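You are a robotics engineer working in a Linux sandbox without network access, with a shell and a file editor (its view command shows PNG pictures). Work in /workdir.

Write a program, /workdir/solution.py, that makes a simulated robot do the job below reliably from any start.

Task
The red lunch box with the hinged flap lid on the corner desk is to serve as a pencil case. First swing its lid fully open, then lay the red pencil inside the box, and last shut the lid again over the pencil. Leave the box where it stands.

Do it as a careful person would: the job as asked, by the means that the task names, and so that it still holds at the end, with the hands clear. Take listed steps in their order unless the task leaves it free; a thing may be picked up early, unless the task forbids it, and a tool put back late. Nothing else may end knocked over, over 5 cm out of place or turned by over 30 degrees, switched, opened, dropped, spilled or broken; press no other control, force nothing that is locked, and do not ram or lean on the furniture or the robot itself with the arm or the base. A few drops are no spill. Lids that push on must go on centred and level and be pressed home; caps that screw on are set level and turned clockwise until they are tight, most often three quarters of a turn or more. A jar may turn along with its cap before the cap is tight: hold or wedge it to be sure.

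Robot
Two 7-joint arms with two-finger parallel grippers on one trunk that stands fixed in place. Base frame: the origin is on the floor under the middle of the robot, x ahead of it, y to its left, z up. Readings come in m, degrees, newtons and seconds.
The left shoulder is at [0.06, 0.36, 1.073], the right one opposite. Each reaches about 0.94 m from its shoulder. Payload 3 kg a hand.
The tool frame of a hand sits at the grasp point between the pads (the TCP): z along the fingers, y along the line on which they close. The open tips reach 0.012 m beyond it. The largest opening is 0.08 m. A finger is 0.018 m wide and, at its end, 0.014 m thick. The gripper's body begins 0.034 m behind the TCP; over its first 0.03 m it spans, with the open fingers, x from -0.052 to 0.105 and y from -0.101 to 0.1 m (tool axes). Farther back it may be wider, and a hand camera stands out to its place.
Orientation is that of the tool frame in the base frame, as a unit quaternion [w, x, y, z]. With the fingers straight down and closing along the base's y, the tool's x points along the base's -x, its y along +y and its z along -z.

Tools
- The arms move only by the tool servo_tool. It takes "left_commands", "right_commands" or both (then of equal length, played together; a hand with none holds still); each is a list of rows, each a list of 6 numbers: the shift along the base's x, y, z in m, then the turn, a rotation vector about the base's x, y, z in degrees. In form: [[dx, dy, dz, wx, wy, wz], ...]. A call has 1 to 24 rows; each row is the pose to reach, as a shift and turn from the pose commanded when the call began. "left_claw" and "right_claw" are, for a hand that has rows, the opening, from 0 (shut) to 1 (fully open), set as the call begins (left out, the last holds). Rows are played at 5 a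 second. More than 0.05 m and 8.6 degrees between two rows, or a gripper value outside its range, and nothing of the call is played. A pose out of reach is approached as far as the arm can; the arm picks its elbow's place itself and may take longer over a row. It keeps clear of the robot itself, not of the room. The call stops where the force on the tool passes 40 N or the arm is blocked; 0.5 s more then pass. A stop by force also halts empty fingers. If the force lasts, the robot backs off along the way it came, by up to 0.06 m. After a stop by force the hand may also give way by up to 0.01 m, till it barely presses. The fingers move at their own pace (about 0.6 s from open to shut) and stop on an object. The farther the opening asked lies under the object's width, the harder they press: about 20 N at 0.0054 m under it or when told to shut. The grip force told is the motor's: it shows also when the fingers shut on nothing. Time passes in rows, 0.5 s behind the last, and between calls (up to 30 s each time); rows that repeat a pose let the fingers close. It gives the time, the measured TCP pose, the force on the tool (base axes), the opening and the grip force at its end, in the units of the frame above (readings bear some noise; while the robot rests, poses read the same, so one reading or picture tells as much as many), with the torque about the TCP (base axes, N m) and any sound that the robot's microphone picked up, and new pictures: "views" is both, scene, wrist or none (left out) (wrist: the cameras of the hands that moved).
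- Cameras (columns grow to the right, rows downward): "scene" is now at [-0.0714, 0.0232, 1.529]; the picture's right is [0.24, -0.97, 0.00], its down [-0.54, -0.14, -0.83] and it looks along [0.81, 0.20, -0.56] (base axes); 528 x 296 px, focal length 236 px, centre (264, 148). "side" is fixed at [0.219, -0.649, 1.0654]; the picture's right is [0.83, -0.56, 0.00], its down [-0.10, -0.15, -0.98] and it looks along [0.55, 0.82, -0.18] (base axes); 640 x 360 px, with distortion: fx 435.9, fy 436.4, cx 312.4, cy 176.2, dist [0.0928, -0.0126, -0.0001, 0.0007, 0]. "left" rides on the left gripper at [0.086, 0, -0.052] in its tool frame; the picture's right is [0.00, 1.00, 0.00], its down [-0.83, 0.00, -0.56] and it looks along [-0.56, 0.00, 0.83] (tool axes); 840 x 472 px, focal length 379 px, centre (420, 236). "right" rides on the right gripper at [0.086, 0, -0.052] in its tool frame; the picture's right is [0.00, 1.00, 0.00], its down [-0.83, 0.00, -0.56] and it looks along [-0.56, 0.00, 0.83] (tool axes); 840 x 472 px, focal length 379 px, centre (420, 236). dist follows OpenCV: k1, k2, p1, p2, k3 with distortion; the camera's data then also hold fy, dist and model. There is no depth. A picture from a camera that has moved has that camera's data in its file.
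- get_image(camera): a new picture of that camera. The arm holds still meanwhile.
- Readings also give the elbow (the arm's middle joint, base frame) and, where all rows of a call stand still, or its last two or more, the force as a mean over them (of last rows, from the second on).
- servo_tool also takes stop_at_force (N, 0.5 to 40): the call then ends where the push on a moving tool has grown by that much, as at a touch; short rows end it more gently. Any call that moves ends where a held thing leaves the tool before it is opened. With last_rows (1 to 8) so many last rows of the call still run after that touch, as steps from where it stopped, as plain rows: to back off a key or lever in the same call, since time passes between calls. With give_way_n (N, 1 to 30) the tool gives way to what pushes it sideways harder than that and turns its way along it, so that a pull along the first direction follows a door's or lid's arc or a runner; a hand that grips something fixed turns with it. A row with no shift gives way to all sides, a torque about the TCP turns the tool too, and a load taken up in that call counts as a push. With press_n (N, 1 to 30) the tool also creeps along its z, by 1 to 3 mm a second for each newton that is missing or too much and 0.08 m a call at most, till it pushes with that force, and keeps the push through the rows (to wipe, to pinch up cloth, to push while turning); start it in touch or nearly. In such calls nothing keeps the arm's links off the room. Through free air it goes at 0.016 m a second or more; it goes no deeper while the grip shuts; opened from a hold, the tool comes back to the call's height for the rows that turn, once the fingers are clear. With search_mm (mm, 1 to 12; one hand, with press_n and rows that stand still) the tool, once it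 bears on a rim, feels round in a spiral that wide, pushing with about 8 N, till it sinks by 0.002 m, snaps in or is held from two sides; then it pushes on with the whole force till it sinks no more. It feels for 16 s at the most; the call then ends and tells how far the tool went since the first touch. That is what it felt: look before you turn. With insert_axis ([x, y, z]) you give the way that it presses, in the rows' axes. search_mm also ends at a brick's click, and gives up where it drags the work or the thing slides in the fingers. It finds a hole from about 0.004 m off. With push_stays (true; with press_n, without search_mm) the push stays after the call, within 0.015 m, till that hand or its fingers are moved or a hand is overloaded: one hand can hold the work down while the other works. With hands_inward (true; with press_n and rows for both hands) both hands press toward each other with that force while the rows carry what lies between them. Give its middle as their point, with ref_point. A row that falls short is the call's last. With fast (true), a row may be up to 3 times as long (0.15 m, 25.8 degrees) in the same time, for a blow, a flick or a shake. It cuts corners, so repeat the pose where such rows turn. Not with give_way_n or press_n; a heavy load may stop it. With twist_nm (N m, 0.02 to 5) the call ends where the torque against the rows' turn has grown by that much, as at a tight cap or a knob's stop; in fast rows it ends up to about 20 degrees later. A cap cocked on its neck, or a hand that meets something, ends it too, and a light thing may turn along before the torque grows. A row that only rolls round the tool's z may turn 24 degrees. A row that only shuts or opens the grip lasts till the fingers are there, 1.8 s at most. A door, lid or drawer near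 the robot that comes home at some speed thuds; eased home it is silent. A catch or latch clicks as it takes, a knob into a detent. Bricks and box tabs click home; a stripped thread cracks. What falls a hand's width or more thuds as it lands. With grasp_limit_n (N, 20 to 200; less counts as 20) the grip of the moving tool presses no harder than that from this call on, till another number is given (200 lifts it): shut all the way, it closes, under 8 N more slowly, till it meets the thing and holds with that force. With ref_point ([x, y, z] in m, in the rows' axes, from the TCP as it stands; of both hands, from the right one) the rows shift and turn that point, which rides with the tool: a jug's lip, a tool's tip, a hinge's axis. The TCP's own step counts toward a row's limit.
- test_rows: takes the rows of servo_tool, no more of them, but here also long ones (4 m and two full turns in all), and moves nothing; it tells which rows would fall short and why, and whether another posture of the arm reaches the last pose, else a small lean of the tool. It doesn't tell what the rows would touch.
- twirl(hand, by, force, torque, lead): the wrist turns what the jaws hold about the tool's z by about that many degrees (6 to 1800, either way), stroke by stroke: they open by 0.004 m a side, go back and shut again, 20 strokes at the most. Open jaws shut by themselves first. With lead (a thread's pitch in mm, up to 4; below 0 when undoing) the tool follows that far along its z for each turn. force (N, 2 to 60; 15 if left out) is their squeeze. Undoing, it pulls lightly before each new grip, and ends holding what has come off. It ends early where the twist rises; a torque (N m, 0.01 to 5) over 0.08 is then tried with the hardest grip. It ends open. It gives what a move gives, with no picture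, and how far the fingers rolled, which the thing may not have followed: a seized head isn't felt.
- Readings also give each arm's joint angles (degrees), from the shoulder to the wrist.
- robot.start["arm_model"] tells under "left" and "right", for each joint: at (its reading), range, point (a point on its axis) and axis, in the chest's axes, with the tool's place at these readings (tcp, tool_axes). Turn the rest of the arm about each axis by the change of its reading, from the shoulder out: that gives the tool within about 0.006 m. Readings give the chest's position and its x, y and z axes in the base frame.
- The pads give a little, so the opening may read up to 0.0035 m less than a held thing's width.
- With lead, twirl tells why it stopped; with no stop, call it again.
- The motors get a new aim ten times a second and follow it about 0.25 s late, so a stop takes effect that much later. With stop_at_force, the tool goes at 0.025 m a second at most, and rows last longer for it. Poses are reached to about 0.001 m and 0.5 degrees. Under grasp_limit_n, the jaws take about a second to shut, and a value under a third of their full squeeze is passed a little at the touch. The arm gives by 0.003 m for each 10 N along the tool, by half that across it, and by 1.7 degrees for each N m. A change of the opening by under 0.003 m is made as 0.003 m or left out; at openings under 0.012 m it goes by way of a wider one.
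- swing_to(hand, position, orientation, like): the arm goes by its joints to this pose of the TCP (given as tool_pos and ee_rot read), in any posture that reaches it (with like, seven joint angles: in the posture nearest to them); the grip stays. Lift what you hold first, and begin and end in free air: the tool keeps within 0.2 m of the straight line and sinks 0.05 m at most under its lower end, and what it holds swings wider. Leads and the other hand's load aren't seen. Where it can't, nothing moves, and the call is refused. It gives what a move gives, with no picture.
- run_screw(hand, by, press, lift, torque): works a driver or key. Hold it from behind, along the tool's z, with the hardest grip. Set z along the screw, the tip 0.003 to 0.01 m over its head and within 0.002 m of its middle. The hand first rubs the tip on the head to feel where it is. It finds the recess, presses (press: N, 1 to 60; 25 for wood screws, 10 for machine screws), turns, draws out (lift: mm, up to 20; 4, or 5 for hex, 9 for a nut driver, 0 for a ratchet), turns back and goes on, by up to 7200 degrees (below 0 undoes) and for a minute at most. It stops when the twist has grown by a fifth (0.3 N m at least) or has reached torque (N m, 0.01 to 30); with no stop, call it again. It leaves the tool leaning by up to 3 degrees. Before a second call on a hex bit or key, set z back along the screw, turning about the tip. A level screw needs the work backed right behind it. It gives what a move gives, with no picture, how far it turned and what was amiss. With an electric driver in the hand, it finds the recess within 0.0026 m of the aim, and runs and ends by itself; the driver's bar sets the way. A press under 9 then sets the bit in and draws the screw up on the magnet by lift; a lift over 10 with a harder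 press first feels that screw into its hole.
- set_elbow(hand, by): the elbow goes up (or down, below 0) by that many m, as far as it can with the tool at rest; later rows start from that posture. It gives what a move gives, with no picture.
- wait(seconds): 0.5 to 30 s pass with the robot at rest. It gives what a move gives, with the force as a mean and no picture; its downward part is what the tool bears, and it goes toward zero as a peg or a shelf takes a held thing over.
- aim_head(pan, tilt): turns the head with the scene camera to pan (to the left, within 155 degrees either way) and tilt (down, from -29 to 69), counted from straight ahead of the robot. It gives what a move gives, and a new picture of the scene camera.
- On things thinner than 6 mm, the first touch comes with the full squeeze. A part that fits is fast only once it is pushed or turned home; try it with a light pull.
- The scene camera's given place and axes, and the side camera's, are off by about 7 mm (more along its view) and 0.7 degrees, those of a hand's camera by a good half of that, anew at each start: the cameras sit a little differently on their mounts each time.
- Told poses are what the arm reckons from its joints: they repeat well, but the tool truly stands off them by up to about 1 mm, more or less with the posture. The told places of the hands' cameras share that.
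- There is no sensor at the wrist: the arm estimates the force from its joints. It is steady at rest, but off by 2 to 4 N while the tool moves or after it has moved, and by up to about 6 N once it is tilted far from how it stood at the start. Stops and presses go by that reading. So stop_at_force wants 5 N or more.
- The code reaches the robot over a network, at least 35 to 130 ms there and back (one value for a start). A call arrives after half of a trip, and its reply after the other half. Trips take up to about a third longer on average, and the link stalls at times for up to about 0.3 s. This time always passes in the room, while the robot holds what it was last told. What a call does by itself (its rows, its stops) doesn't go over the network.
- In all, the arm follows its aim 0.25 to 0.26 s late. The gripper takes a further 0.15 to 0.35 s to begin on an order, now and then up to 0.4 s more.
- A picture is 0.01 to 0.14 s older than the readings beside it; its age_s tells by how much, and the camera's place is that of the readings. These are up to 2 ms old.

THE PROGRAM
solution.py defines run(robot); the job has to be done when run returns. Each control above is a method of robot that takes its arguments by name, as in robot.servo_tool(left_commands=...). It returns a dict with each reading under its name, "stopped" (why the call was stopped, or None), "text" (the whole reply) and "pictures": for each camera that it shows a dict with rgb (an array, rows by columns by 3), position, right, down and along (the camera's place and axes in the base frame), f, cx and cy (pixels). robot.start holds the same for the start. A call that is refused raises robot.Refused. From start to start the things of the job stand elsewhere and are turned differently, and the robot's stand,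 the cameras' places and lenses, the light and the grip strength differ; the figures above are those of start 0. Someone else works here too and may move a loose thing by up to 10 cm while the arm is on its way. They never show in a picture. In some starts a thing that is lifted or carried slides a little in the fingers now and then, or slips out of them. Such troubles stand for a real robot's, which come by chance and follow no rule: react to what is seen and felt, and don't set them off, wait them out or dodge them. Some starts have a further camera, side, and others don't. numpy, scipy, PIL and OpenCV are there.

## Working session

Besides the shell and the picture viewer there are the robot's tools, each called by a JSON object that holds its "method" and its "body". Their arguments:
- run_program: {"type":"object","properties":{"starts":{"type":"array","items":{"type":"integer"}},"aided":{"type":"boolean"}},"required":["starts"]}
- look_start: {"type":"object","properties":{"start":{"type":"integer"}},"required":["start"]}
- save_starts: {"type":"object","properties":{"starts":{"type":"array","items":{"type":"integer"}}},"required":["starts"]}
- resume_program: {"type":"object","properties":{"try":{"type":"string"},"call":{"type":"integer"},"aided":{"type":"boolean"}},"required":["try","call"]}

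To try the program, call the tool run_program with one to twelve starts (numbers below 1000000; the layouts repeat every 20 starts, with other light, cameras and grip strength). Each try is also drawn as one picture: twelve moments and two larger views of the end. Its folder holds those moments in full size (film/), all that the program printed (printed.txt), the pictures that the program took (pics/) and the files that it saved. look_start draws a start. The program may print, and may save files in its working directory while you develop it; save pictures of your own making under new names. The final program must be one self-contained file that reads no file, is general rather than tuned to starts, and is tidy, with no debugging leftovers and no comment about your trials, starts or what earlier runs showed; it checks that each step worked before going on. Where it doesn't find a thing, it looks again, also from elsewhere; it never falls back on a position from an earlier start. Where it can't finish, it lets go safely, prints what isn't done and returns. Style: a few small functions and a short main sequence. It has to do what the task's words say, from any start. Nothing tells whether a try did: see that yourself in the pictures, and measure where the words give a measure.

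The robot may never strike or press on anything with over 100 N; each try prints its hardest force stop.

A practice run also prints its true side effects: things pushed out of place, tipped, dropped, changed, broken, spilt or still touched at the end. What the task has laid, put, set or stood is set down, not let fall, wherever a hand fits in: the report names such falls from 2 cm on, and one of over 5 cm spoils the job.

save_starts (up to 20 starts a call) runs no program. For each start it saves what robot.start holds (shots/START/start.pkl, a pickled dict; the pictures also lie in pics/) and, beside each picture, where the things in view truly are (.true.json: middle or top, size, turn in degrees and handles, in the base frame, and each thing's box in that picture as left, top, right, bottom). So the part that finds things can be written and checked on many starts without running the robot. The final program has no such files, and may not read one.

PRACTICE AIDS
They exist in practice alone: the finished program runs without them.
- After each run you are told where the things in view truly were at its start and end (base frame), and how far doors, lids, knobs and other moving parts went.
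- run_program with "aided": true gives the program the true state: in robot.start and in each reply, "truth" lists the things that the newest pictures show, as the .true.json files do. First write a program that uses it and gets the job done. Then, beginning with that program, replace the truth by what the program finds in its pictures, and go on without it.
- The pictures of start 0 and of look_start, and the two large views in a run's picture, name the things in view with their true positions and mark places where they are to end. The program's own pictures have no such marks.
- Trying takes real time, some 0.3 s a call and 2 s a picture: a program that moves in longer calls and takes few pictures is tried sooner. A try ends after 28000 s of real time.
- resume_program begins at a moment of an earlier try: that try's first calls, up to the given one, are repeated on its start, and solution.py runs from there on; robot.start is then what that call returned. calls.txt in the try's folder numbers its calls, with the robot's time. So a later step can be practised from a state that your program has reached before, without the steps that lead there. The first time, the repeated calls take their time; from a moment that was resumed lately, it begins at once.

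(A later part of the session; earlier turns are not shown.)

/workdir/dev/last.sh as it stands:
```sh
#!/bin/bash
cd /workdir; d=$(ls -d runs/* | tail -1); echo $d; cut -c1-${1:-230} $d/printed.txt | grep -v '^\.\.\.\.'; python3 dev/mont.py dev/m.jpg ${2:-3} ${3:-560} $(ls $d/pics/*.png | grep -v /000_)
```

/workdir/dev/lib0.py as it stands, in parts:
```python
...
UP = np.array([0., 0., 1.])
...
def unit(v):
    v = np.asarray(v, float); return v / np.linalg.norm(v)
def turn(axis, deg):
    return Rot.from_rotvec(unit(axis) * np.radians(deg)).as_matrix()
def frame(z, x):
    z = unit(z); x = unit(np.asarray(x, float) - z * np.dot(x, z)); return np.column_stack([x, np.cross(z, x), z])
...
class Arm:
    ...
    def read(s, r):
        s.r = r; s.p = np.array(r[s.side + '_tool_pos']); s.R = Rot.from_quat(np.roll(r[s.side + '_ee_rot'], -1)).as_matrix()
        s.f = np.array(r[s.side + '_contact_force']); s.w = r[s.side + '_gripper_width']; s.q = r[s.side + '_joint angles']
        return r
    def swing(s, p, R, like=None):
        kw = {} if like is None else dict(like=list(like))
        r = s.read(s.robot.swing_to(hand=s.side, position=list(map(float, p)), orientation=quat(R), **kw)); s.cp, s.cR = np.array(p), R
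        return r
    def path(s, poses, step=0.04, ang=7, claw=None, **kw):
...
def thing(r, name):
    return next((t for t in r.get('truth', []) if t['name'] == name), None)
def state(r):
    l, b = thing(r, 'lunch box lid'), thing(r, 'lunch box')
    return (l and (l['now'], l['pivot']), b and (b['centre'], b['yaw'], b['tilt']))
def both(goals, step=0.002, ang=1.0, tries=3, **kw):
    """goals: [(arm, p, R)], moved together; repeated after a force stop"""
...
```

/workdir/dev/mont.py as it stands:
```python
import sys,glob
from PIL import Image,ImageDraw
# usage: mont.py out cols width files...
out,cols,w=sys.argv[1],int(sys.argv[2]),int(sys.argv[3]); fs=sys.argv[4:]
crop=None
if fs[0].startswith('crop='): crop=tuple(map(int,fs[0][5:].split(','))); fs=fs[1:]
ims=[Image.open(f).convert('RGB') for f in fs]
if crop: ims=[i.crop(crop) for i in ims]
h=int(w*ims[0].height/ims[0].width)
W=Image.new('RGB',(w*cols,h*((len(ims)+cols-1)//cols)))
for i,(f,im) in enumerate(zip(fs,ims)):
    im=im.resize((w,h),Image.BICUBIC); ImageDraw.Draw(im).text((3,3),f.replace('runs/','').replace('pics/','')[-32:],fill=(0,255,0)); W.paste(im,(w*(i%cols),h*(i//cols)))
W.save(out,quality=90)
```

View /workdir/dev/m.jpg

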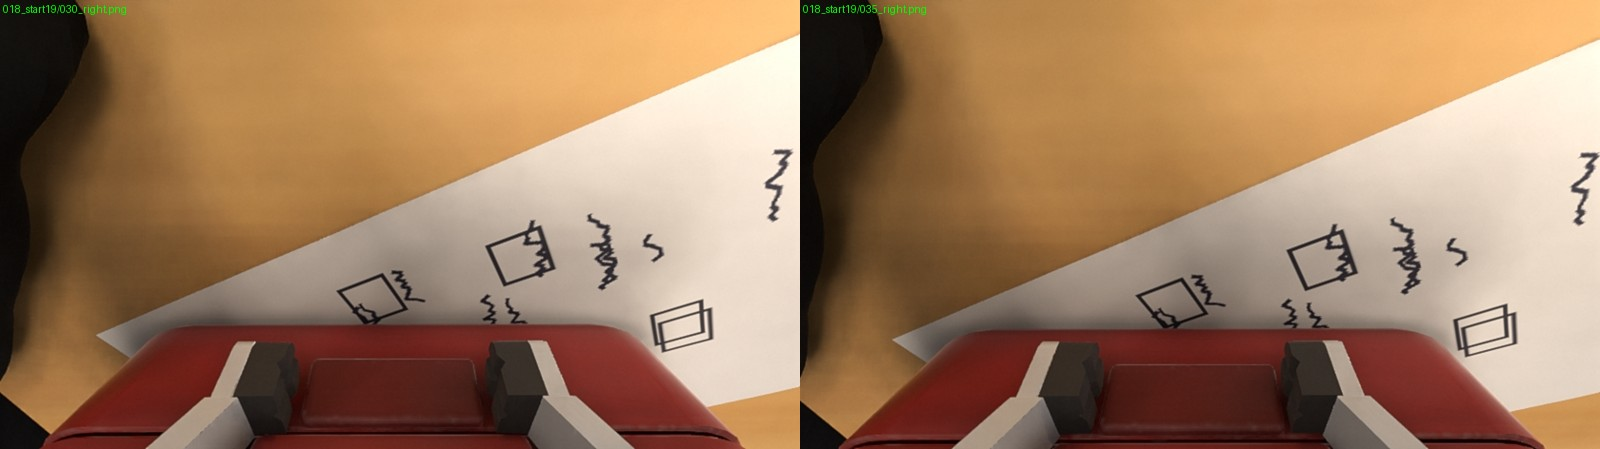

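```bash
cd /workdir; cat > dev/e17.py <<'EOF'
def run(robot):
    L, A = Arm(robot, 'left'), Arm(robot, 'right')
    lid = thing(robot.start, 'lunch box lid')
    piv = np.array(lid['pivot']); h = np.array(lid['handles'][0]); n = unit((h - piv) * [1, 1, 0]); a = -np.cross(UP, n)
    B = np.array([n, a, UP]); ax = np.cross(n, UP)
    def tilted(u, deg): return frame(u * np.sin(np.radians(deg)) - UP * np.cos(np.radians(deg)), UP)
    def say(t, r):
        L.read(r); A.read(r); s = state(r)
        print(t, 'Lf', np.round(B @ L.f, 1), 'Lz', L.p[2], 'Rf', np.round(B @ A.f, 1), 'T', np.round(B @ np.array(r['right_wrist_torque']), 2), 'Rz', A.p[2], 'w', A.w, s[0] and s[0][0], s[1], [l for l in r['text'].split('\n') if 'click' in l or 'thud' in l or 'reach' in l or 'short' in l])
    R0 = turn(ax, 3) @ frame(-UP, n)
    p0 = h + n * .007; p0[2] = .770
    A.go(p0 + n * .01 + UP * .1, R0)
    A.go(p0 + n * .01, R0, step=.02)
    A.go(p0, R0, step=.003)
    say('grip', A.path([(p0, R0)] * 6, claw=0, grasp_limit_n=200))
    q = piv + n * .092 + a * .120; q[2] = .783; Rq = tilted(-a, 45)
    L.go(L.p * [1, 1, 0] + [-.1, 0, .98], claw=0)
    L.swing(q + a * .07 + UP * .1, Rq)
    say('near', L.go(q + a * .015, step=.02))
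    def pose(d, roll=0):
        T = turn(ax, d); return piv + T @ (p0 - piv), T @ R0
    def go(d): return both([(L, q, Rq), (A, *pose(d))])
    q = q - a * .006
    say('press', go(0))
    while L.f @ a < 6:
        q = q - a * .002; say('press', go(0))
    while L.f[2] < 22 and q[2] > .76:
        q = q - UP * .004; say('down', go(0))
    for d in (.5, 1, 1.5, 2, 2.5, 3, 4, 5, 6, 7, 8, 10, 12):
        say('open %s' % d, go(d))
        if state(A.r)[1] and state(A.r)[1][2] > 9: break
    robot.get_image(camera='left'); robot.get_image(camera='right'); robot.get_image(camera='side')
    print('.' * 1500)
EOF
cat dev/lib0.py dev/e17.py > solution.py
```

```text
(no output)
```

{"method": "run_program", "body": {"starts": [19], "aided": true}}

```text
start 19: the program ran to its end; ended at 39 s after 32 calls; force stops 1, the hardest at 40 N; side effects: lunch box is still touched; lunch box lid is still touched; picture: runs/019_start19/film.png
truly, at the start (base frame, m): lunch box lid middle [0.695, -0.105, 0.797], turned to -0.0 degrees (shut 0.0, open 105.0); pencil middle [0.551, 0.116, 0.734], turned -130.0 degrees; fleece wrap middle [0.77, -0.461, 0.79], its own corners [[1.067, -0.541, 0.765], [0.585, -0.187, 0.658], [0.689, -0.447, 0.42], [0.968, -0.583, 0.594]], 17% lying open; mug cover middle [0.865, 0.179, 0.834], turned 0.0 degrees; lunch box middle [0.698, -0.105, 0.752], turned -91.0 degrees; circuit sketch middle [0.607, 0.164, 0.73], its own corners [[0.499, 0.182, 0.73], [0.581, 0.058, 0.73], [0.714, 0.146, 0.73], [0.633, 0.27, 0.73]], 100% lying open; timing sketch middle [0.662, -0.068, 0.73], its own corners [[0.641, -0.221, 0.73], [0.791, -0.152, 0.73], [0.682, 0.084, 0.73], [0.532, 0.015, 0.731]], 100% lying open; mug middle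 [0.847, 0.182, 0.773], turned 170.0 degrees; memory card box middle [0.719, 0.331, 0.741], turned 20.0 degrees; silver first monitor middle [0.975, 0.389, 1.245], turned to 0.0 degrees (shut 0.0, open 25.0); test wire middle [0.834, 0.184, 0.731]; coaster middle [0.719, 0.331, 0.732], turned 0.0 degrees; pen middle [0.871, -0.2, 0.734], turned 0.0 degrees
truly, at the end (base frame, m): lunch box lid middle [0.709, -0.109, 0.815], turned to 12.4 degrees (shut 0.0, open 105.0); pencil middle [0.551, 0.116, 0.734], turned -130.0 degrees; lunch box top [0.703, -0.111, 0.737], turned -93.0 degrees; timing sketch middle [0.663, -0.068, 0.73], its own corners [[0.642, -0.221, 0.73], [0.792, -0.152, 0.73], [0.683, 0.084, 0.73], [0.533, 0.016, 0.731]], 100% lying open; lunch box middle [0.703, -0.11, 0.754], turned -93.0 degrees; circuit sketch middle [0.607, 0.164, 0.73], its own corners [[0.499, 0.182, 0.73], [0.581, 0.058, 0.73], [0.714, 0.146, 0.73], [0.633, 0.27, 0.73]], 100% lying open; test wire middle [0.834, 0.184, 0.731]; mug middle [0.847, 0.182, 0.773], turned 170.0 degrees; mug cover middle [0.865, 0.179, 0.834], turned 0.0 degrees; memory card box middle [0.719, 0.331, 0.741], turned 20.0 degrees; coaster middle [0.719, 0.331, 0.732], turned 0.0 degrees; fleece wrap middle [0.77, -0.461, 0.79], its own corners [[1.067, -0.541, 0.765], [0.585, -0.187, 0.658], [0.689, -0.447, 0.42], [0.968, -0.583, 0.594]], 17% lying open
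truly, parts that move: lunch box lid turns from 0 (shut) to 105 (open) degrees: -0 at the start, -0 to 12.5 on the way, 12.4 at the end; silver first monitor turns from 0 (shut) to 25 (open) degrees: 0 at the start, 0 to 0 on the way, 0 at the end
703, -0.11, 0.753], -93.0, 1) []
open 4 Lf [-1.   6.   2.4] Lz 0.758 Rf [ 1.  -5.6  0.2] T [-0.37 -0.05 -0.56] Rz 0.7788 w 0.0435 5.7 ([0.703, -0.11, 0.753], -93.0, 1) []
open 5 Lf [-1.   5.8  2.5] Lz 0.758 Rf [ 1.5 -5.1  0.5] T [-0.24 -0.23 -0.44] Rz 0.7816 w 0.0435 6.0 ([0.703, -0.11, 0.754], -93.0, 1) []
open 6 Lf [-1.   5.8  2.5] Lz 0.758 Rf [ 1.4 -4.6  0.8] T [-0.12 -0.49 -0.42] Rz 0.784 w 0.0435 7.0 ([0.703, -0.111, 0.754], -93.0, 1) []
open 7 Lf [-1.1  5.7  2.4] Lz 0.758 Rf [ 2.1 -4.4  1.4] T [ 0.07 -0.23 -0.23] Rz 0.7871 w 0.0435 8.3 ([0.703, -0.11, 0.753], -93.0, 1) []
open 8 Lf [-1.   5.9  1.7] Lz 0.7579 Rf [ 1.6 -4.3  0.4] T [-0.01 -0.32 -0.35] Rz 0.7895 w 0.0435 8.9 ([0.703, -0.11, 0.754], -93.0, 1) []
open 10 Lf [0.1 6.  1.1] Lz 0.758 Rf [ 2.5 -4.4 -0.7] T [-0.14 -0.27 -0.5 ] Rz 0.7951 w 0.0435 11.2 ([0.703, -0.11, 0.754], -93.0, 1) []
open 12 Lf [-0.7  6.1  0.3] Lz 0.7581 Rf [ 1.1 -5.9 -1. ] T [-0.15 -0.33 -0.51] Rz 0.8 w 0.0435 12.1 ([0.703, -0.11, 0.755], -93.0, 2) []
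............................................................................................................................................................................................................................................................................................................................................................................................................................................................................................................................................................................................................................................................................................................................................................................................................................................................................................................................................................................................................................................................................................................................................................................................................................................................................................................................................................................................................................................................................................................................................................
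```

```bash
cd /workdir; bash dev/last.sh 260 2 800
```

```text
runs/019_start19
grip Lf [-0.5  0.  -0.1] Lz 1.1165 Rf [ 0.3  0.7 -1.4] T [ 0.24 -0.15 -0.22] Rz 0.7695 w 0.0519 0.0 ([0.701, -0.106, 0.752], -92.0, 0) []
near Lf [-2.1 -0.1  1.1] Lz 0.7832 Rf [-0.8  0.3 -1.4] T [ 0.06 -0.14 -0.07] Rz 0.7697 w 0.0435 0.0 ([0.701, -0.107, 0.755], -93.0, 3) []
press Lf [-1.3  5.2  0.7] Lz 0.7838 Rf [-0.9 -3.6 -1.8] T [-0.12 -0.09 -0.08] Rz 0.769 w 0.0435 0.0 ([0.702, -0.109, 0.755], -93.0, 3) []
press Lf [-1.3  7.7  1. ] Lz 0.7835 Rf [-0.9 -5.5 -1.7] T [-0.05  0.02 -0.08] Rz 0.7688 w 0.0435 0.0 ([0.702, -0.111, 0.755], -93.0, 3) []
down Lf [-1.7  6.4  3. ] Lz 0.7803 Rf [-0.9 -4.8 -1.8] T [ 0.03 -0.11 -0.19] Rz 0.7686 w 0.0435 0.0 ([0.702, -0.111, 0.755], -93.0, 3) []
down Lf [0.4 6.2 9.9] Lz 0.7792 Rf [-1.1 -4.4 -1. ] T [ 0.17 -0.41 -0.41] Rz 0.7679 w 0.0435 0.1 ([0.702, -0.111, 0.755], -93.0, 2) []
down Lf [ 0.8  6.5 13.7] Lz 0.7784 Rf [-1.7 -4.1 -0.7] T [ 0.44 -0.48 -0.34] Rz 0.7674 w 0.0435 0.1 ([0.702, -0.111, 0.755], -93.0, 2) []
down Lf [ 2.2  6.3 20. ] Lz 0.7769 Rf [-2.5 -4.2 -1.7] T [ 0.55 -0.66 -0.56] Rz 0.7665 w 0.0435 0.2 ([0.702, -0.112, 0.754], -94.0, 2) []
   !! stopped in row 3 (left hand): the force on the tool passed i
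down Lf [-1.8  5.9  2.5] Lz 0.7618 Rf [-1.  -5.6  1.9] T [-0.39  0.03 -0.59] Rz 0.7692 w 0.0435 2.5 ([0.703, -0.111, 0.752], -93.0, 0) []
down Lf [-0.9  6.   2.6] Lz 0.7581 Rf [-0.9 -5.4  1.9] T [-0.37  0.03 -0.6 ] Rz 0.7691 w 0.0435 2.5 ([0.703, -0.111, 0.752], -93.0, 1) []
open 0.5 Lf [-1.   6.1  2.5] Lz 0.758 Rf [-1.2 -5.1  0.5] T [-0.15  0.11 -0.53] Rz 0.7701 w 0.0435 2.6 ([0.703, -0.11, 0.752], -94.0, 1) []
open 1 Lf [-1.   6.5  2.4] Lz 0.7579 Rf [-0.8 -5.   0.3] T [-0.06 -0.05 -0.69] Rz 0.7708 w 0.0435 2.8 ([0.703, -0.11, 0.752], -93.0, 1) []
open 1.5 Lf [-1.   6.   2.4] Lz 0.758 Rf [-1.2 -4.4 -0.4] T [-0.16  0.02 -0.4 ] Rz 0.7722 w 0.0435 3.3 ([0.703, -0.111, 0.753], -93.0, 1) []
open 2 Lf [-1.   6.4  2.3] Lz 0.7579 Rf [-0.9 -5.1 -0.2] T [-0.3   0.01 -0.45] Rz 0.7737 w 0.0435 3.8 ([0.703, -0.11, 0.753], -93.0, 1) []
open 2.5 Lf [-1.1  6.4  2.3] Lz 0.7579 Rf [ 0.4 -5.5  0.9] T [-0.27 -0.24 -0.48] Rz 0.7753 w 0.0435 4.3 ([0.703, -0.11, 0.753], -93.0, 1) []
open 3 Lf [-1.   6.   2.5] Lz 0.758 Rf [ 0.  -5.4  0.5] T [-0.23 -0.15 -0.63] Rz 0.7757 w 0.0435 4.6 ([0.703, -0.11, 0.753], -93.0, 1) []
open 4 Lf [-1.   6.   2.4] Lz 0.758 Rf [ 1.  -5.6  0.2] T [-0.37 -0.05 -0.56] Rz 0.7788 w 0.0435 5.7 ([0.703, -0.11, 0.753], -93.0, 1) []
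open 5 Lf [-1.   5.8  2.5] Lz 0.758 Rf [ 1.5 -5.1  0.5] T [-0.24 -0.23 -0.44] Rz 0.7816 w 0.0435 6.0 ([0.703, -0.11, 0.754], -93.0, 1) []
open 6 Lf [-1.   5.8  2.5] Lz 0.758 Rf [ 1.4 -4.6  0.8] T [-0.12 -0.49 -0.42] Rz 0.784 w 0.0435 7.0 ([0.703, -0.111, 0.754], -93.0, 1) []
open 7 Lf [-1.1  5.7  2.4] Lz 0.758 Rf [ 2.1 -4.4  1.4] T [ 0.07 -0.23 -0.23] Rz 0.7871 w 0.0435 8.3 ([0.703, -0.11, 0.753], -93.0, 1) []
open 8 Lf [-1.   5.9  1.7] Lz 0.7579 Rf [ 1.6 -4.3  0.4] T [-0.01 -0.32 -0.35] Rz 0.7895 w 0.0435 8.9 ([0.703, -0.11, 0.754], -93.0, 1) []
open 10 Lf [0.1 6.  1.1] Lz 0.758 Rf [ 2.5 -4.4 -0.7] T [-0.14 -0.27 -0.5 ] Rz 0.7951 w 0.0435 11.2 ([0.703, -0.11, 0.754], -93.0, 1) []
open 12 Lf [-0.7  6.1  0.3] Lz 0.7581 Rf [ 1.1 -5.9 -1. ] T [-0.15 -0.33 -0.51] Rz 0.8 w 0.0435 12.1 ([0.703, -0.11, 0.755], -93.0, 2) []
```

View /workdir/dev/m.jpg

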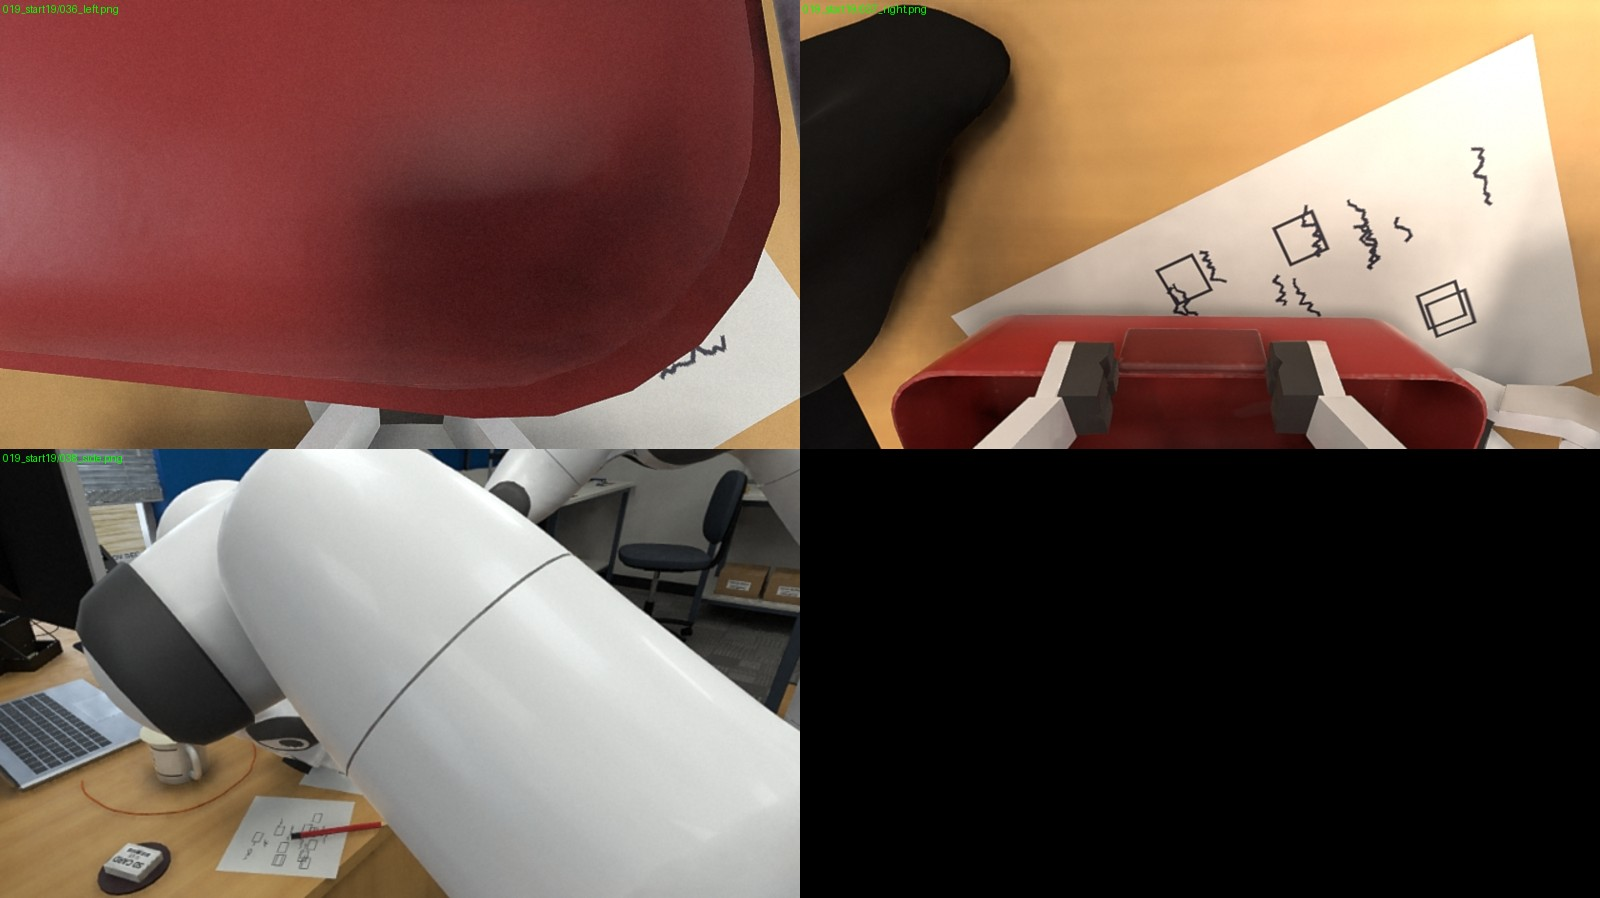

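```bash
cd /workdir; cat > dev/e18.py <<'EOF'
def run(robot):
    L, A = Arm(robot, 'left'), Arm(robot, 'right')
    lid = thing(robot.start, 'lunch box lid')
    piv = np.array(lid['pivot']); h = np.array(lid['handles'][0]); n = unit((h - piv) * [1, 1, 0]); a = -np.cross(UP, n)
    B = np.array([n, a, UP]); ax = np.cross(n, UP)
    def tilted(u, deg): return frame(u * np.sin(np.radians(deg)) - UP * np.cos(np.radians(deg)), UP)
    def say(t, r):
        L.read(r); A.read(r); s = state(r)
        l = thing(r, 'lunch box lid')
        print(t, 'Rf', np.round(B @ A.f, 1), 'w', A.w, r['right_finger_force'], s[0], s[1], [l for l in r['text'].split('\n') if 'click' in l or 'thud' in l or 'reach' in l or 'short' in l])
    R0 = tilted(-n, 55); tip = np.array([.0095, 0, .0125])
    def pose(dn, z):
        P = piv + n * (.14 + dn); P[2] = z; return P - R0 @ tip, R0
    A.go(A.p * [1, 1, 0] + [-.05, 0, .98], claw=.8)
    A.swing(*pose(.05, .85))
    A.path([pose(.02, .766)], step=.02)
    say('at', A.path([pose(-.002, .766)], step=.003))
    robot.get_image(camera='right')
    say('grip', A.path([pose(-.002, .766)] * 6, claw=0, grasp_limit_n=20))
    robot.get_image(camera='right')
    A.path([pose(.02, .766)], claw=None if A.w < .01 else 1)
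    A.path([pose(.02, .766)] * 4, claw=0)
    for z in (.764, .770, .7745, .781):
        A.path([pose(.02, z)]); say('push z %s' % z, A.path([pose(-.004 - (z - .764) * .0, z)], step=.002))
    print('.' * 1500)
EOF
cat dev/lib0.py dev/e18.py > solution.py
```

```text
(no output)
```

{"method": "run_program", "body": {"starts": [19], "aided": true}}

```text
start 19: the program ran to its end; ended at 32 s after 17 calls; force stops 0; side effects: lunch box lid is still touched; picture: runs/020_start19/film.png
truly, at the start (base frame, m): lunch box lid middle [0.695, -0.105, 0.797], turned to -0.0 degrees (shut 0.0, open 105.0); pencil middle [0.551, 0.116, 0.734], turned -130.0 degrees; fleece wrap middle [0.77, -0.461, 0.79], its own corners [[1.067, -0.541, 0.765], [0.585, -0.187, 0.658], [0.689, -0.447, 0.42], [0.968, -0.583, 0.594]], 17% lying open; mug cover middle [0.865, 0.179, 0.834], turned 0.0 degrees; lunch box middle [0.698, -0.105, 0.752], turned -91.0 degrees; circuit sketch middle [0.607, 0.164, 0.73], its own corners [[0.499, 0.182, 0.73], [0.581, 0.058, 0.73], [0.714, 0.146, 0.73], [0.633, 0.27, 0.73]], 100% lying open; timing sketch middle [0.662, -0.068, 0.73], its own corners [[0.641, -0.221, 0.73], [0.791, -0.152, 0.73], [0.682, 0.084, 0.73], [0.532, 0.015, 0.731]], 100% lying open; mug middle [0.847, 0.182, 0.773], turned 170.0 degrees; memory card box middle [0.719, 0.331, 0.741], turned 20.0 degrees; silver first monitor middle [0.975, 0.389, 1.245], turned to 0.0 degrees (shut 0.0, open 25.0); test wire middle [0.834, 0.184, 0.731]; coaster middle [0.719, 0.331, 0.732], turned 0.0 degrees; pen middle [0.871, -0.2, 0.734], turned 0.0 degrees
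truly, at the end (base frame, m): lunch box lid middle [0.706, -0.105, 0.797], turned to -0.0 degrees (shut 0.0, open 105.0); pencil middle [0.551, 0.116, 0.734], turned -130.0 degrees; timing sketch middle [0.663, -0.068, 0.73], its own corners [[0.644, -0.221, 0.73], [0.793, -0.15, 0.73], [0.681, 0.085, 0.73], [0.532, 0.014, 0.731]], 100% lying open; lunch box middle [0.708, -0.105, 0.752], turned -91.0 degrees; pen middle [0.871, -0.2, 0.734], turned 0.0 degrees; circuit sketch middle [0.607, 0.164, 0.73], its own corners [[0.499, 0.182, 0.73], [0.581, 0.058, 0.73], [0.714, 0.146, 0.73], [0.633, 0.27, 0.73]], 100% lying open; test wire middle [0.834, 0.184, 0.731]; mug cover middle [0.865, 0.179, 0.834], turned 0.0 degrees; mug middle [0.847, 0.182, 0.773], turned 170.0 degrees; fleece wrap middle [0.77, -0.461, 0.79], its own corners [[1.067, -0.541, 0.765], [0.585, -0.187, 0.658], [0.689, -0.447, 0.42], [0.968, -0.583, 0.594]], 17% lying open; memory card box middle [0.719, 0.331, 0.741], turned 20.0 degrees; silver first monitor middle [0.975, 0.389, 1.245], turned to 0.0 degrees (shut 0.0, open 25.0); coaster middle [0.719, 0.331, 0.732], turned 0.0 degrees
truly, parts that move: lunch box lid turns from 0 (shut) to 105 (open) degrees: -0 at the start, -0 to -0 on the way, -0 at the end; silver first monitor turns from 0 (shut) to 25 (open) degrees: 0 at the start, 0 to 0 on the way, 0 at the end
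at Rf [-0.2  2.2  0.8] w 0.0639 0.0 (-0.0, [0.77, -0.107, 0.775]) ([0.699, -0.105, 0.752], -92.0, 0) []
grip Rf [-0.5  2.1  0.8] w 0.0 23.9 (-0.0, [0.77, -0.107, 0.775]) ([0.699, -0.105, 0.752], -92.0, 0) []
push z 0.764 Rf [0.8 1.7 0. ] w 0.0 23.8 (-0.0, [0.771, -0.107, 0.775]) ([0.7, -0.105, 0.752], -91.0, 0) []
push z 0.77 Rf [-1.2  2.1  1.6] w 0.0 23.5 (-0.0, [0.773, -0.106, 0.775]) ([0.702, -0.105, 0.752], -91.0, 0) []
push z 0.7745 Rf [-1.8  1.5  1. ] w 0.0 24.1 (0.0, [0.775, -0.106, 0.775]) ([0.704, -0.105, 0.752], -91.0, 0) []
push z 0.781 Rf [0.  0.9 2. ] w 0.0 23.9 (-0.0, [0.779, -0.107, 0.775]) ([0.708, -0.105, 0.752], -91.0, 0) []
............................................................................................................................................................................................................................................................................................................................................................................................................................................................................................................................................................................................................................................................................................................................................................................................................................................................................................................................................................................................................................................................................................................................................................................................................................................................................................................................................................................................................................................................................................................................................................
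```

```bash
cd /workdir; bash dev/last.sh 260 2 800
```

```text
runs/020_start19
at Rf [-0.2  2.2  0.8] w 0.0639 0.0 (-0.0, [0.77, -0.107, 0.775]) ([0.699, -0.105, 0.752], -92.0, 0) []
grip Rf [-0.5  2.1  0.8] w 0.0 23.9 (-0.0, [0.77, -0.107, 0.775]) ([0.699, -0.105, 0.752], -92.0, 0) []
push z 0.764 Rf [0.8 1.7 0. ] w 0.0 23.8 (-0.0, [0.771, -0.107, 0.775]) ([0.7, -0.105, 0.752], -91.0, 0) []
push z 0.77 Rf [-1.2  2.1  1.6] w 0.0 23.5 (-0.0, [0.773, -0.106, 0.775]) ([0.702, -0.105, 0.752], -91.0, 0) []
push z 0.7745 Rf [-1.8  1.5  1. ] w 0.0 24.1 (0.0, [0.775, -0.106, 0.775]) ([0.704, -0.105, 0.752], -91.0, 0) []
push z 0.781 Rf [0.  0.9 2. ] w 0.0 23.9 (-0.0, [0.779, -0.107, 0.775]) ([0.708, -0.105, 0.752], -91.0, 0) []
```

View /workdir/dev/m.jpg

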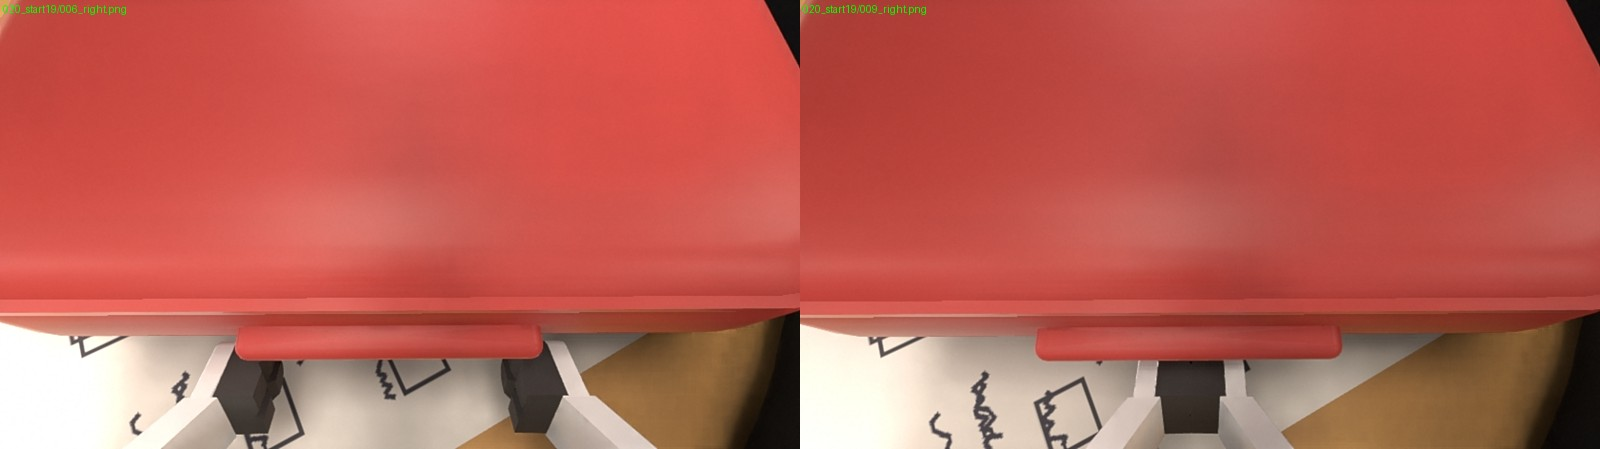

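```bash
cd /workdir; cat > dev/e19.py <<'EOF'
def run(robot):
    L, A = Arm(robot, 'left'), Arm(robot, 'right')
    lid = thing(robot.start, 'lunch box lid')
    piv = np.array(lid['pivot']); h = np.array(lid['handles'][0]); n = unit((h - piv) * [1, 1, 0]); a = -np.cross(UP, n)
    B = np.array([n, a, UP]); ax = np.cross(n, UP)
    def tilted(u, deg): return frame(u * np.sin(np.radians(deg)) - UP * np.cos(np.radians(deg)), UP)
    def say(t, r):
        L.read(r); A.read(r); s = state(r)
        print(t, 'Lf', np.round(B @ L.f, 1), 'Lz', L.p[2], 'Rf', np.round(B @ A.f, 1), 'T', np.round(B @ np.array(r['right_wrist_torque']), 2), 'Rz %.4f/%.4f' % (A.p[2], A.cp[2]), 'w', A.w, s[0] and s[0][0], s[1], [l for l in r['text'].split('\n') if any(k in l for k in ('click', 'thud', 'reach', 'short', 'sound', 'heard'))])
    R0 = frame(-UP, n)
    p0 = h + n * .007; p0[2] = .772
    A.go(p0 + n * .01 + UP * .1, R0)
    A.go(p0 + n * .01, R0, step=.02)
    A.go(p0, R0, step=.003)
    say('palm', A.go(p0 - UP * .018, step=.002, stop_at_force=5))
    p0[2] = A.p[2] + .001
    A.go(p0)
    say('grip', A.path([(p0, R0)] * 10, claw=0, grasp_limit_n=200))
    lid = thing(A.r, 'lunch box lid'); piv = np.array(lid['pivot']); piv[2] = .775
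    q = piv + n * .055 + a * .120; q[2] = .783; Rq = tilted(-a, 45)
    L.go(L.p * [1, 1, 0] + [-.1, 0, .98], claw=1)
    L.swing(q + a * .07 + UP * .1, Rq)
    say('near', L.go(q + a * .015, step=.02))
    def pose(d, roll=0):
        T = turn(ax, d); return piv + T @ (p0 - piv), T @ R0
    def go(d, **kw): return both([(L, q, Rq), (A, *pose(d))], **kw)
    q = q - a * .004
    say('press', go(0))
    while L.f @ a < 5:
        q = q - a * .002; say('press', go(0))
    while L.f[2] < 8 and q[2] > .765:
        q = q - UP * .003; say('down', go(0))
    d = 0
    while d < 7 and state(A.r)[0][0] < 1:
        d += .4; q = q - UP * .001
        say('open %.1f' % d, go(d, tries=1))
    print(A.r['text'][:1500])
    q = q + a * .02 + UP * .01; say('off', go(d, step=.01))
    say('arc', A.path([pose(x) for x in range(8, 27, 3)]))
    say('rel', A.path([pose(26)] * 5, claw=1))
    say('back', A.go(A.cp + n * .03 + UP * .02))
    say('wait', robot.wait(seconds=3))
    robot.get_image(camera='left')
    print('.' * 1500)
EOF
cat dev/lib0.py dev/e19.py > solution.py
```

```text
(no output)
```

{"method": "run_program", "body": {"starts": [19], "aided": true}}

```text
start 19: the program ran to its end; ended at 74 s after 62 calls; force stops 1, the hardest at 40 N; side effects: none; picture: runs/021_start19/film.png
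truly, at the start (base frame, m): lunch box lid middle [0.695, -0.105, 0.797], turned to -0.0 degrees (shut 0.0, open 105.0); pencil middle [0.551, 0.116, 0.734], turned -130.0 degrees; fleece wrap middle [0.77, -0.461, 0.79], its own corners [[1.067, -0.541, 0.765], [0.585, -0.187, 0.658], [0.689, -0.447, 0.42], [0.968, -0.583, 0.594]], 17% lying open; mug cover middle [0.865, 0.179, 0.834], turned 0.0 degrees; lunch box middle [0.698, -0.105, 0.752], turned -91.0 degrees; circuit sketch middle [0.607, 0.164, 0.73], its own corners [[0.499, 0.182, 0.73], [0.581, 0.058, 0.73], [0.714, 0.146, 0.73], [0.633, 0.27, 0.73]], 100% lying open; timing sketch middle [0.662, -0.068, 0.73], its own corners [[0.641, -0.221, 0.73], [0.791, -0.152, 0.73], [0.682, 0.084, 0.73], [0.532, 0.015, 0.731]], 100% lying open; mug middle [0.847, 0.182, 0.773], turned 170.0 degrees; memory card box middle [0.719, 0.331, 0.741], turned 20.0 degrees; silver first monitor middle [0.975, 0.389, 1.245], turned to 0.0 degrees (shut 0.0, open 25.0); test wire middle [0.834, 0.184, 0.731]; coaster middle [0.719, 0.331, 0.732], turned 0.0 degrees; pen middle [0.871, -0.2, 0.734], turned 0.0 degrees
truly, at the end (base frame, m): lunch box lid middle [0.71, -0.14, 0.797], turned to -0.0 degrees (shut 0.0, open 105.0); pencil middle [0.551, 0.116, 0.734], turned -130.0 degrees; timing sketch middle [0.664, -0.071, 0.73], its own corners [[0.645, -0.224, 0.73], [0.794, -0.153, 0.73], [0.682, 0.082, 0.73], [0.534, 0.011, 0.731]], 100% lying open; lunch box middle [0.713, -0.139, 0.752], turned -82.0 degrees; circuit sketch middle [0.607, 0.164, 0.73], its own corners [[0.499, 0.182, 0.73], [0.581, 0.058, 0.73], [0.714, 0.146, 0.73], [0.633, 0.27, 0.73]], 100% lying open; test wire middle [0.834, 0.184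, 0.731]; mug middle [0.847, 0.182, 0.773], turned 170.0 degrees; mug cover middle [0.865, 0.179, 0.834], turned 0.0 degrees; pen middle [0.871, -0.2, 0.734], turned 0.0 degrees; memory card box middle [0.719, 0.331, 0.741], turned 20.0 degrees; coaster middle [0.719, 0.331, 0.732], turned 0.0 degrees; fleece wrap middle [0.77, -0.461, 0.79], its own corners [[1.067, -0.541, 0.765], [0.585, -0.187, 0.658], [0.689, -0.447, 0.42], [0.968, -0.583, 0.594]], 17% lying open
truly, parts that move: lunch box lid turns from 0 (shut) to 105 (open) degrees: -0 at the start, -0 to -0 on the way, -0 at the end; silver first monitor turns from 0 (shut) to 25 (open) degrees: 0 at the start, 0 to 0 on the way, 0 at the end; office chair seat turns from 0 (shut) to 360 (open) degrees: -0 at the start, -0 to -0 on the way, -0 at the end
w a turn about the tool's z of: [320.0, -50.0]
right joints allow a turn about the tool's z of: [120.0, -270.0]
chest position: [-0.0001, 0.0002, 1.0731]
chest axes: [[1.0, 0.0, 0.0], [0.0, 1.0, 0.0], [0.0, 0.0, 1.0]]
head pan, tilt: [14.7, 44.7]
stops so far: 1, the hardest at 40 N
off Lf [-1.4 -1.2  0.4] Lz 0.7573 Rf [-0.8  0.8 -1.9] T [ 0.17  0.11 -0.17] Rz 0.7802/0.7805 w 0.0 -0.0 ([0.713, -0.139, 0.752], -82.0, 0) []
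arc Lf [-1.2 -0.8  0.8] Lz 0.7573 Rf [-0.5 -0.4 -1.9] T [-0.03  0.12 -0.03] Rz 0.8311/0.8316 w 0.0 -0.0 ([0.713, -0.139, 0.752], -82.0, 0) []
rel Lf [-1.3 -0.8  0.7] Lz 0.7571 Rf [-0.6 -0.4 -1.7] T [-0.04  0.12 -0.04] Rz 0.8309/0.8316 w 0.0795 -0.0 ([0.713, -0.139, 0.752], -82.0, 0) []
back Lf [-1.5 -1.4  0.5] Lz 0.7568 Rf [ 0.6  0.5 -2.1] T [0.03 0.06 0.06] Rz 0.8502/0.8516 w 0.0795 -0.0 ([0.713, -0.139, 0.752], -82.0, 0) []
wait Lf [-1.7 -1.2  0.8] Lz 0.7572 Rf [ 0.8  1.2 -2.1] T [0.04 0.01 0.01] Rz 0.8511/0.8516 w 0.0795 -0.0 ([0.713, -0.139, 0.752], -82.0, 0) []
............................................................................................................................................................................................................................................................................................................................................................................................................................................................................................................................................................................................................................................................................................................................................................................................................................................................................................................................................................................................................................................................................................................................................................................................................................................................................................................................................................................................................................................................................................................................................................
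```

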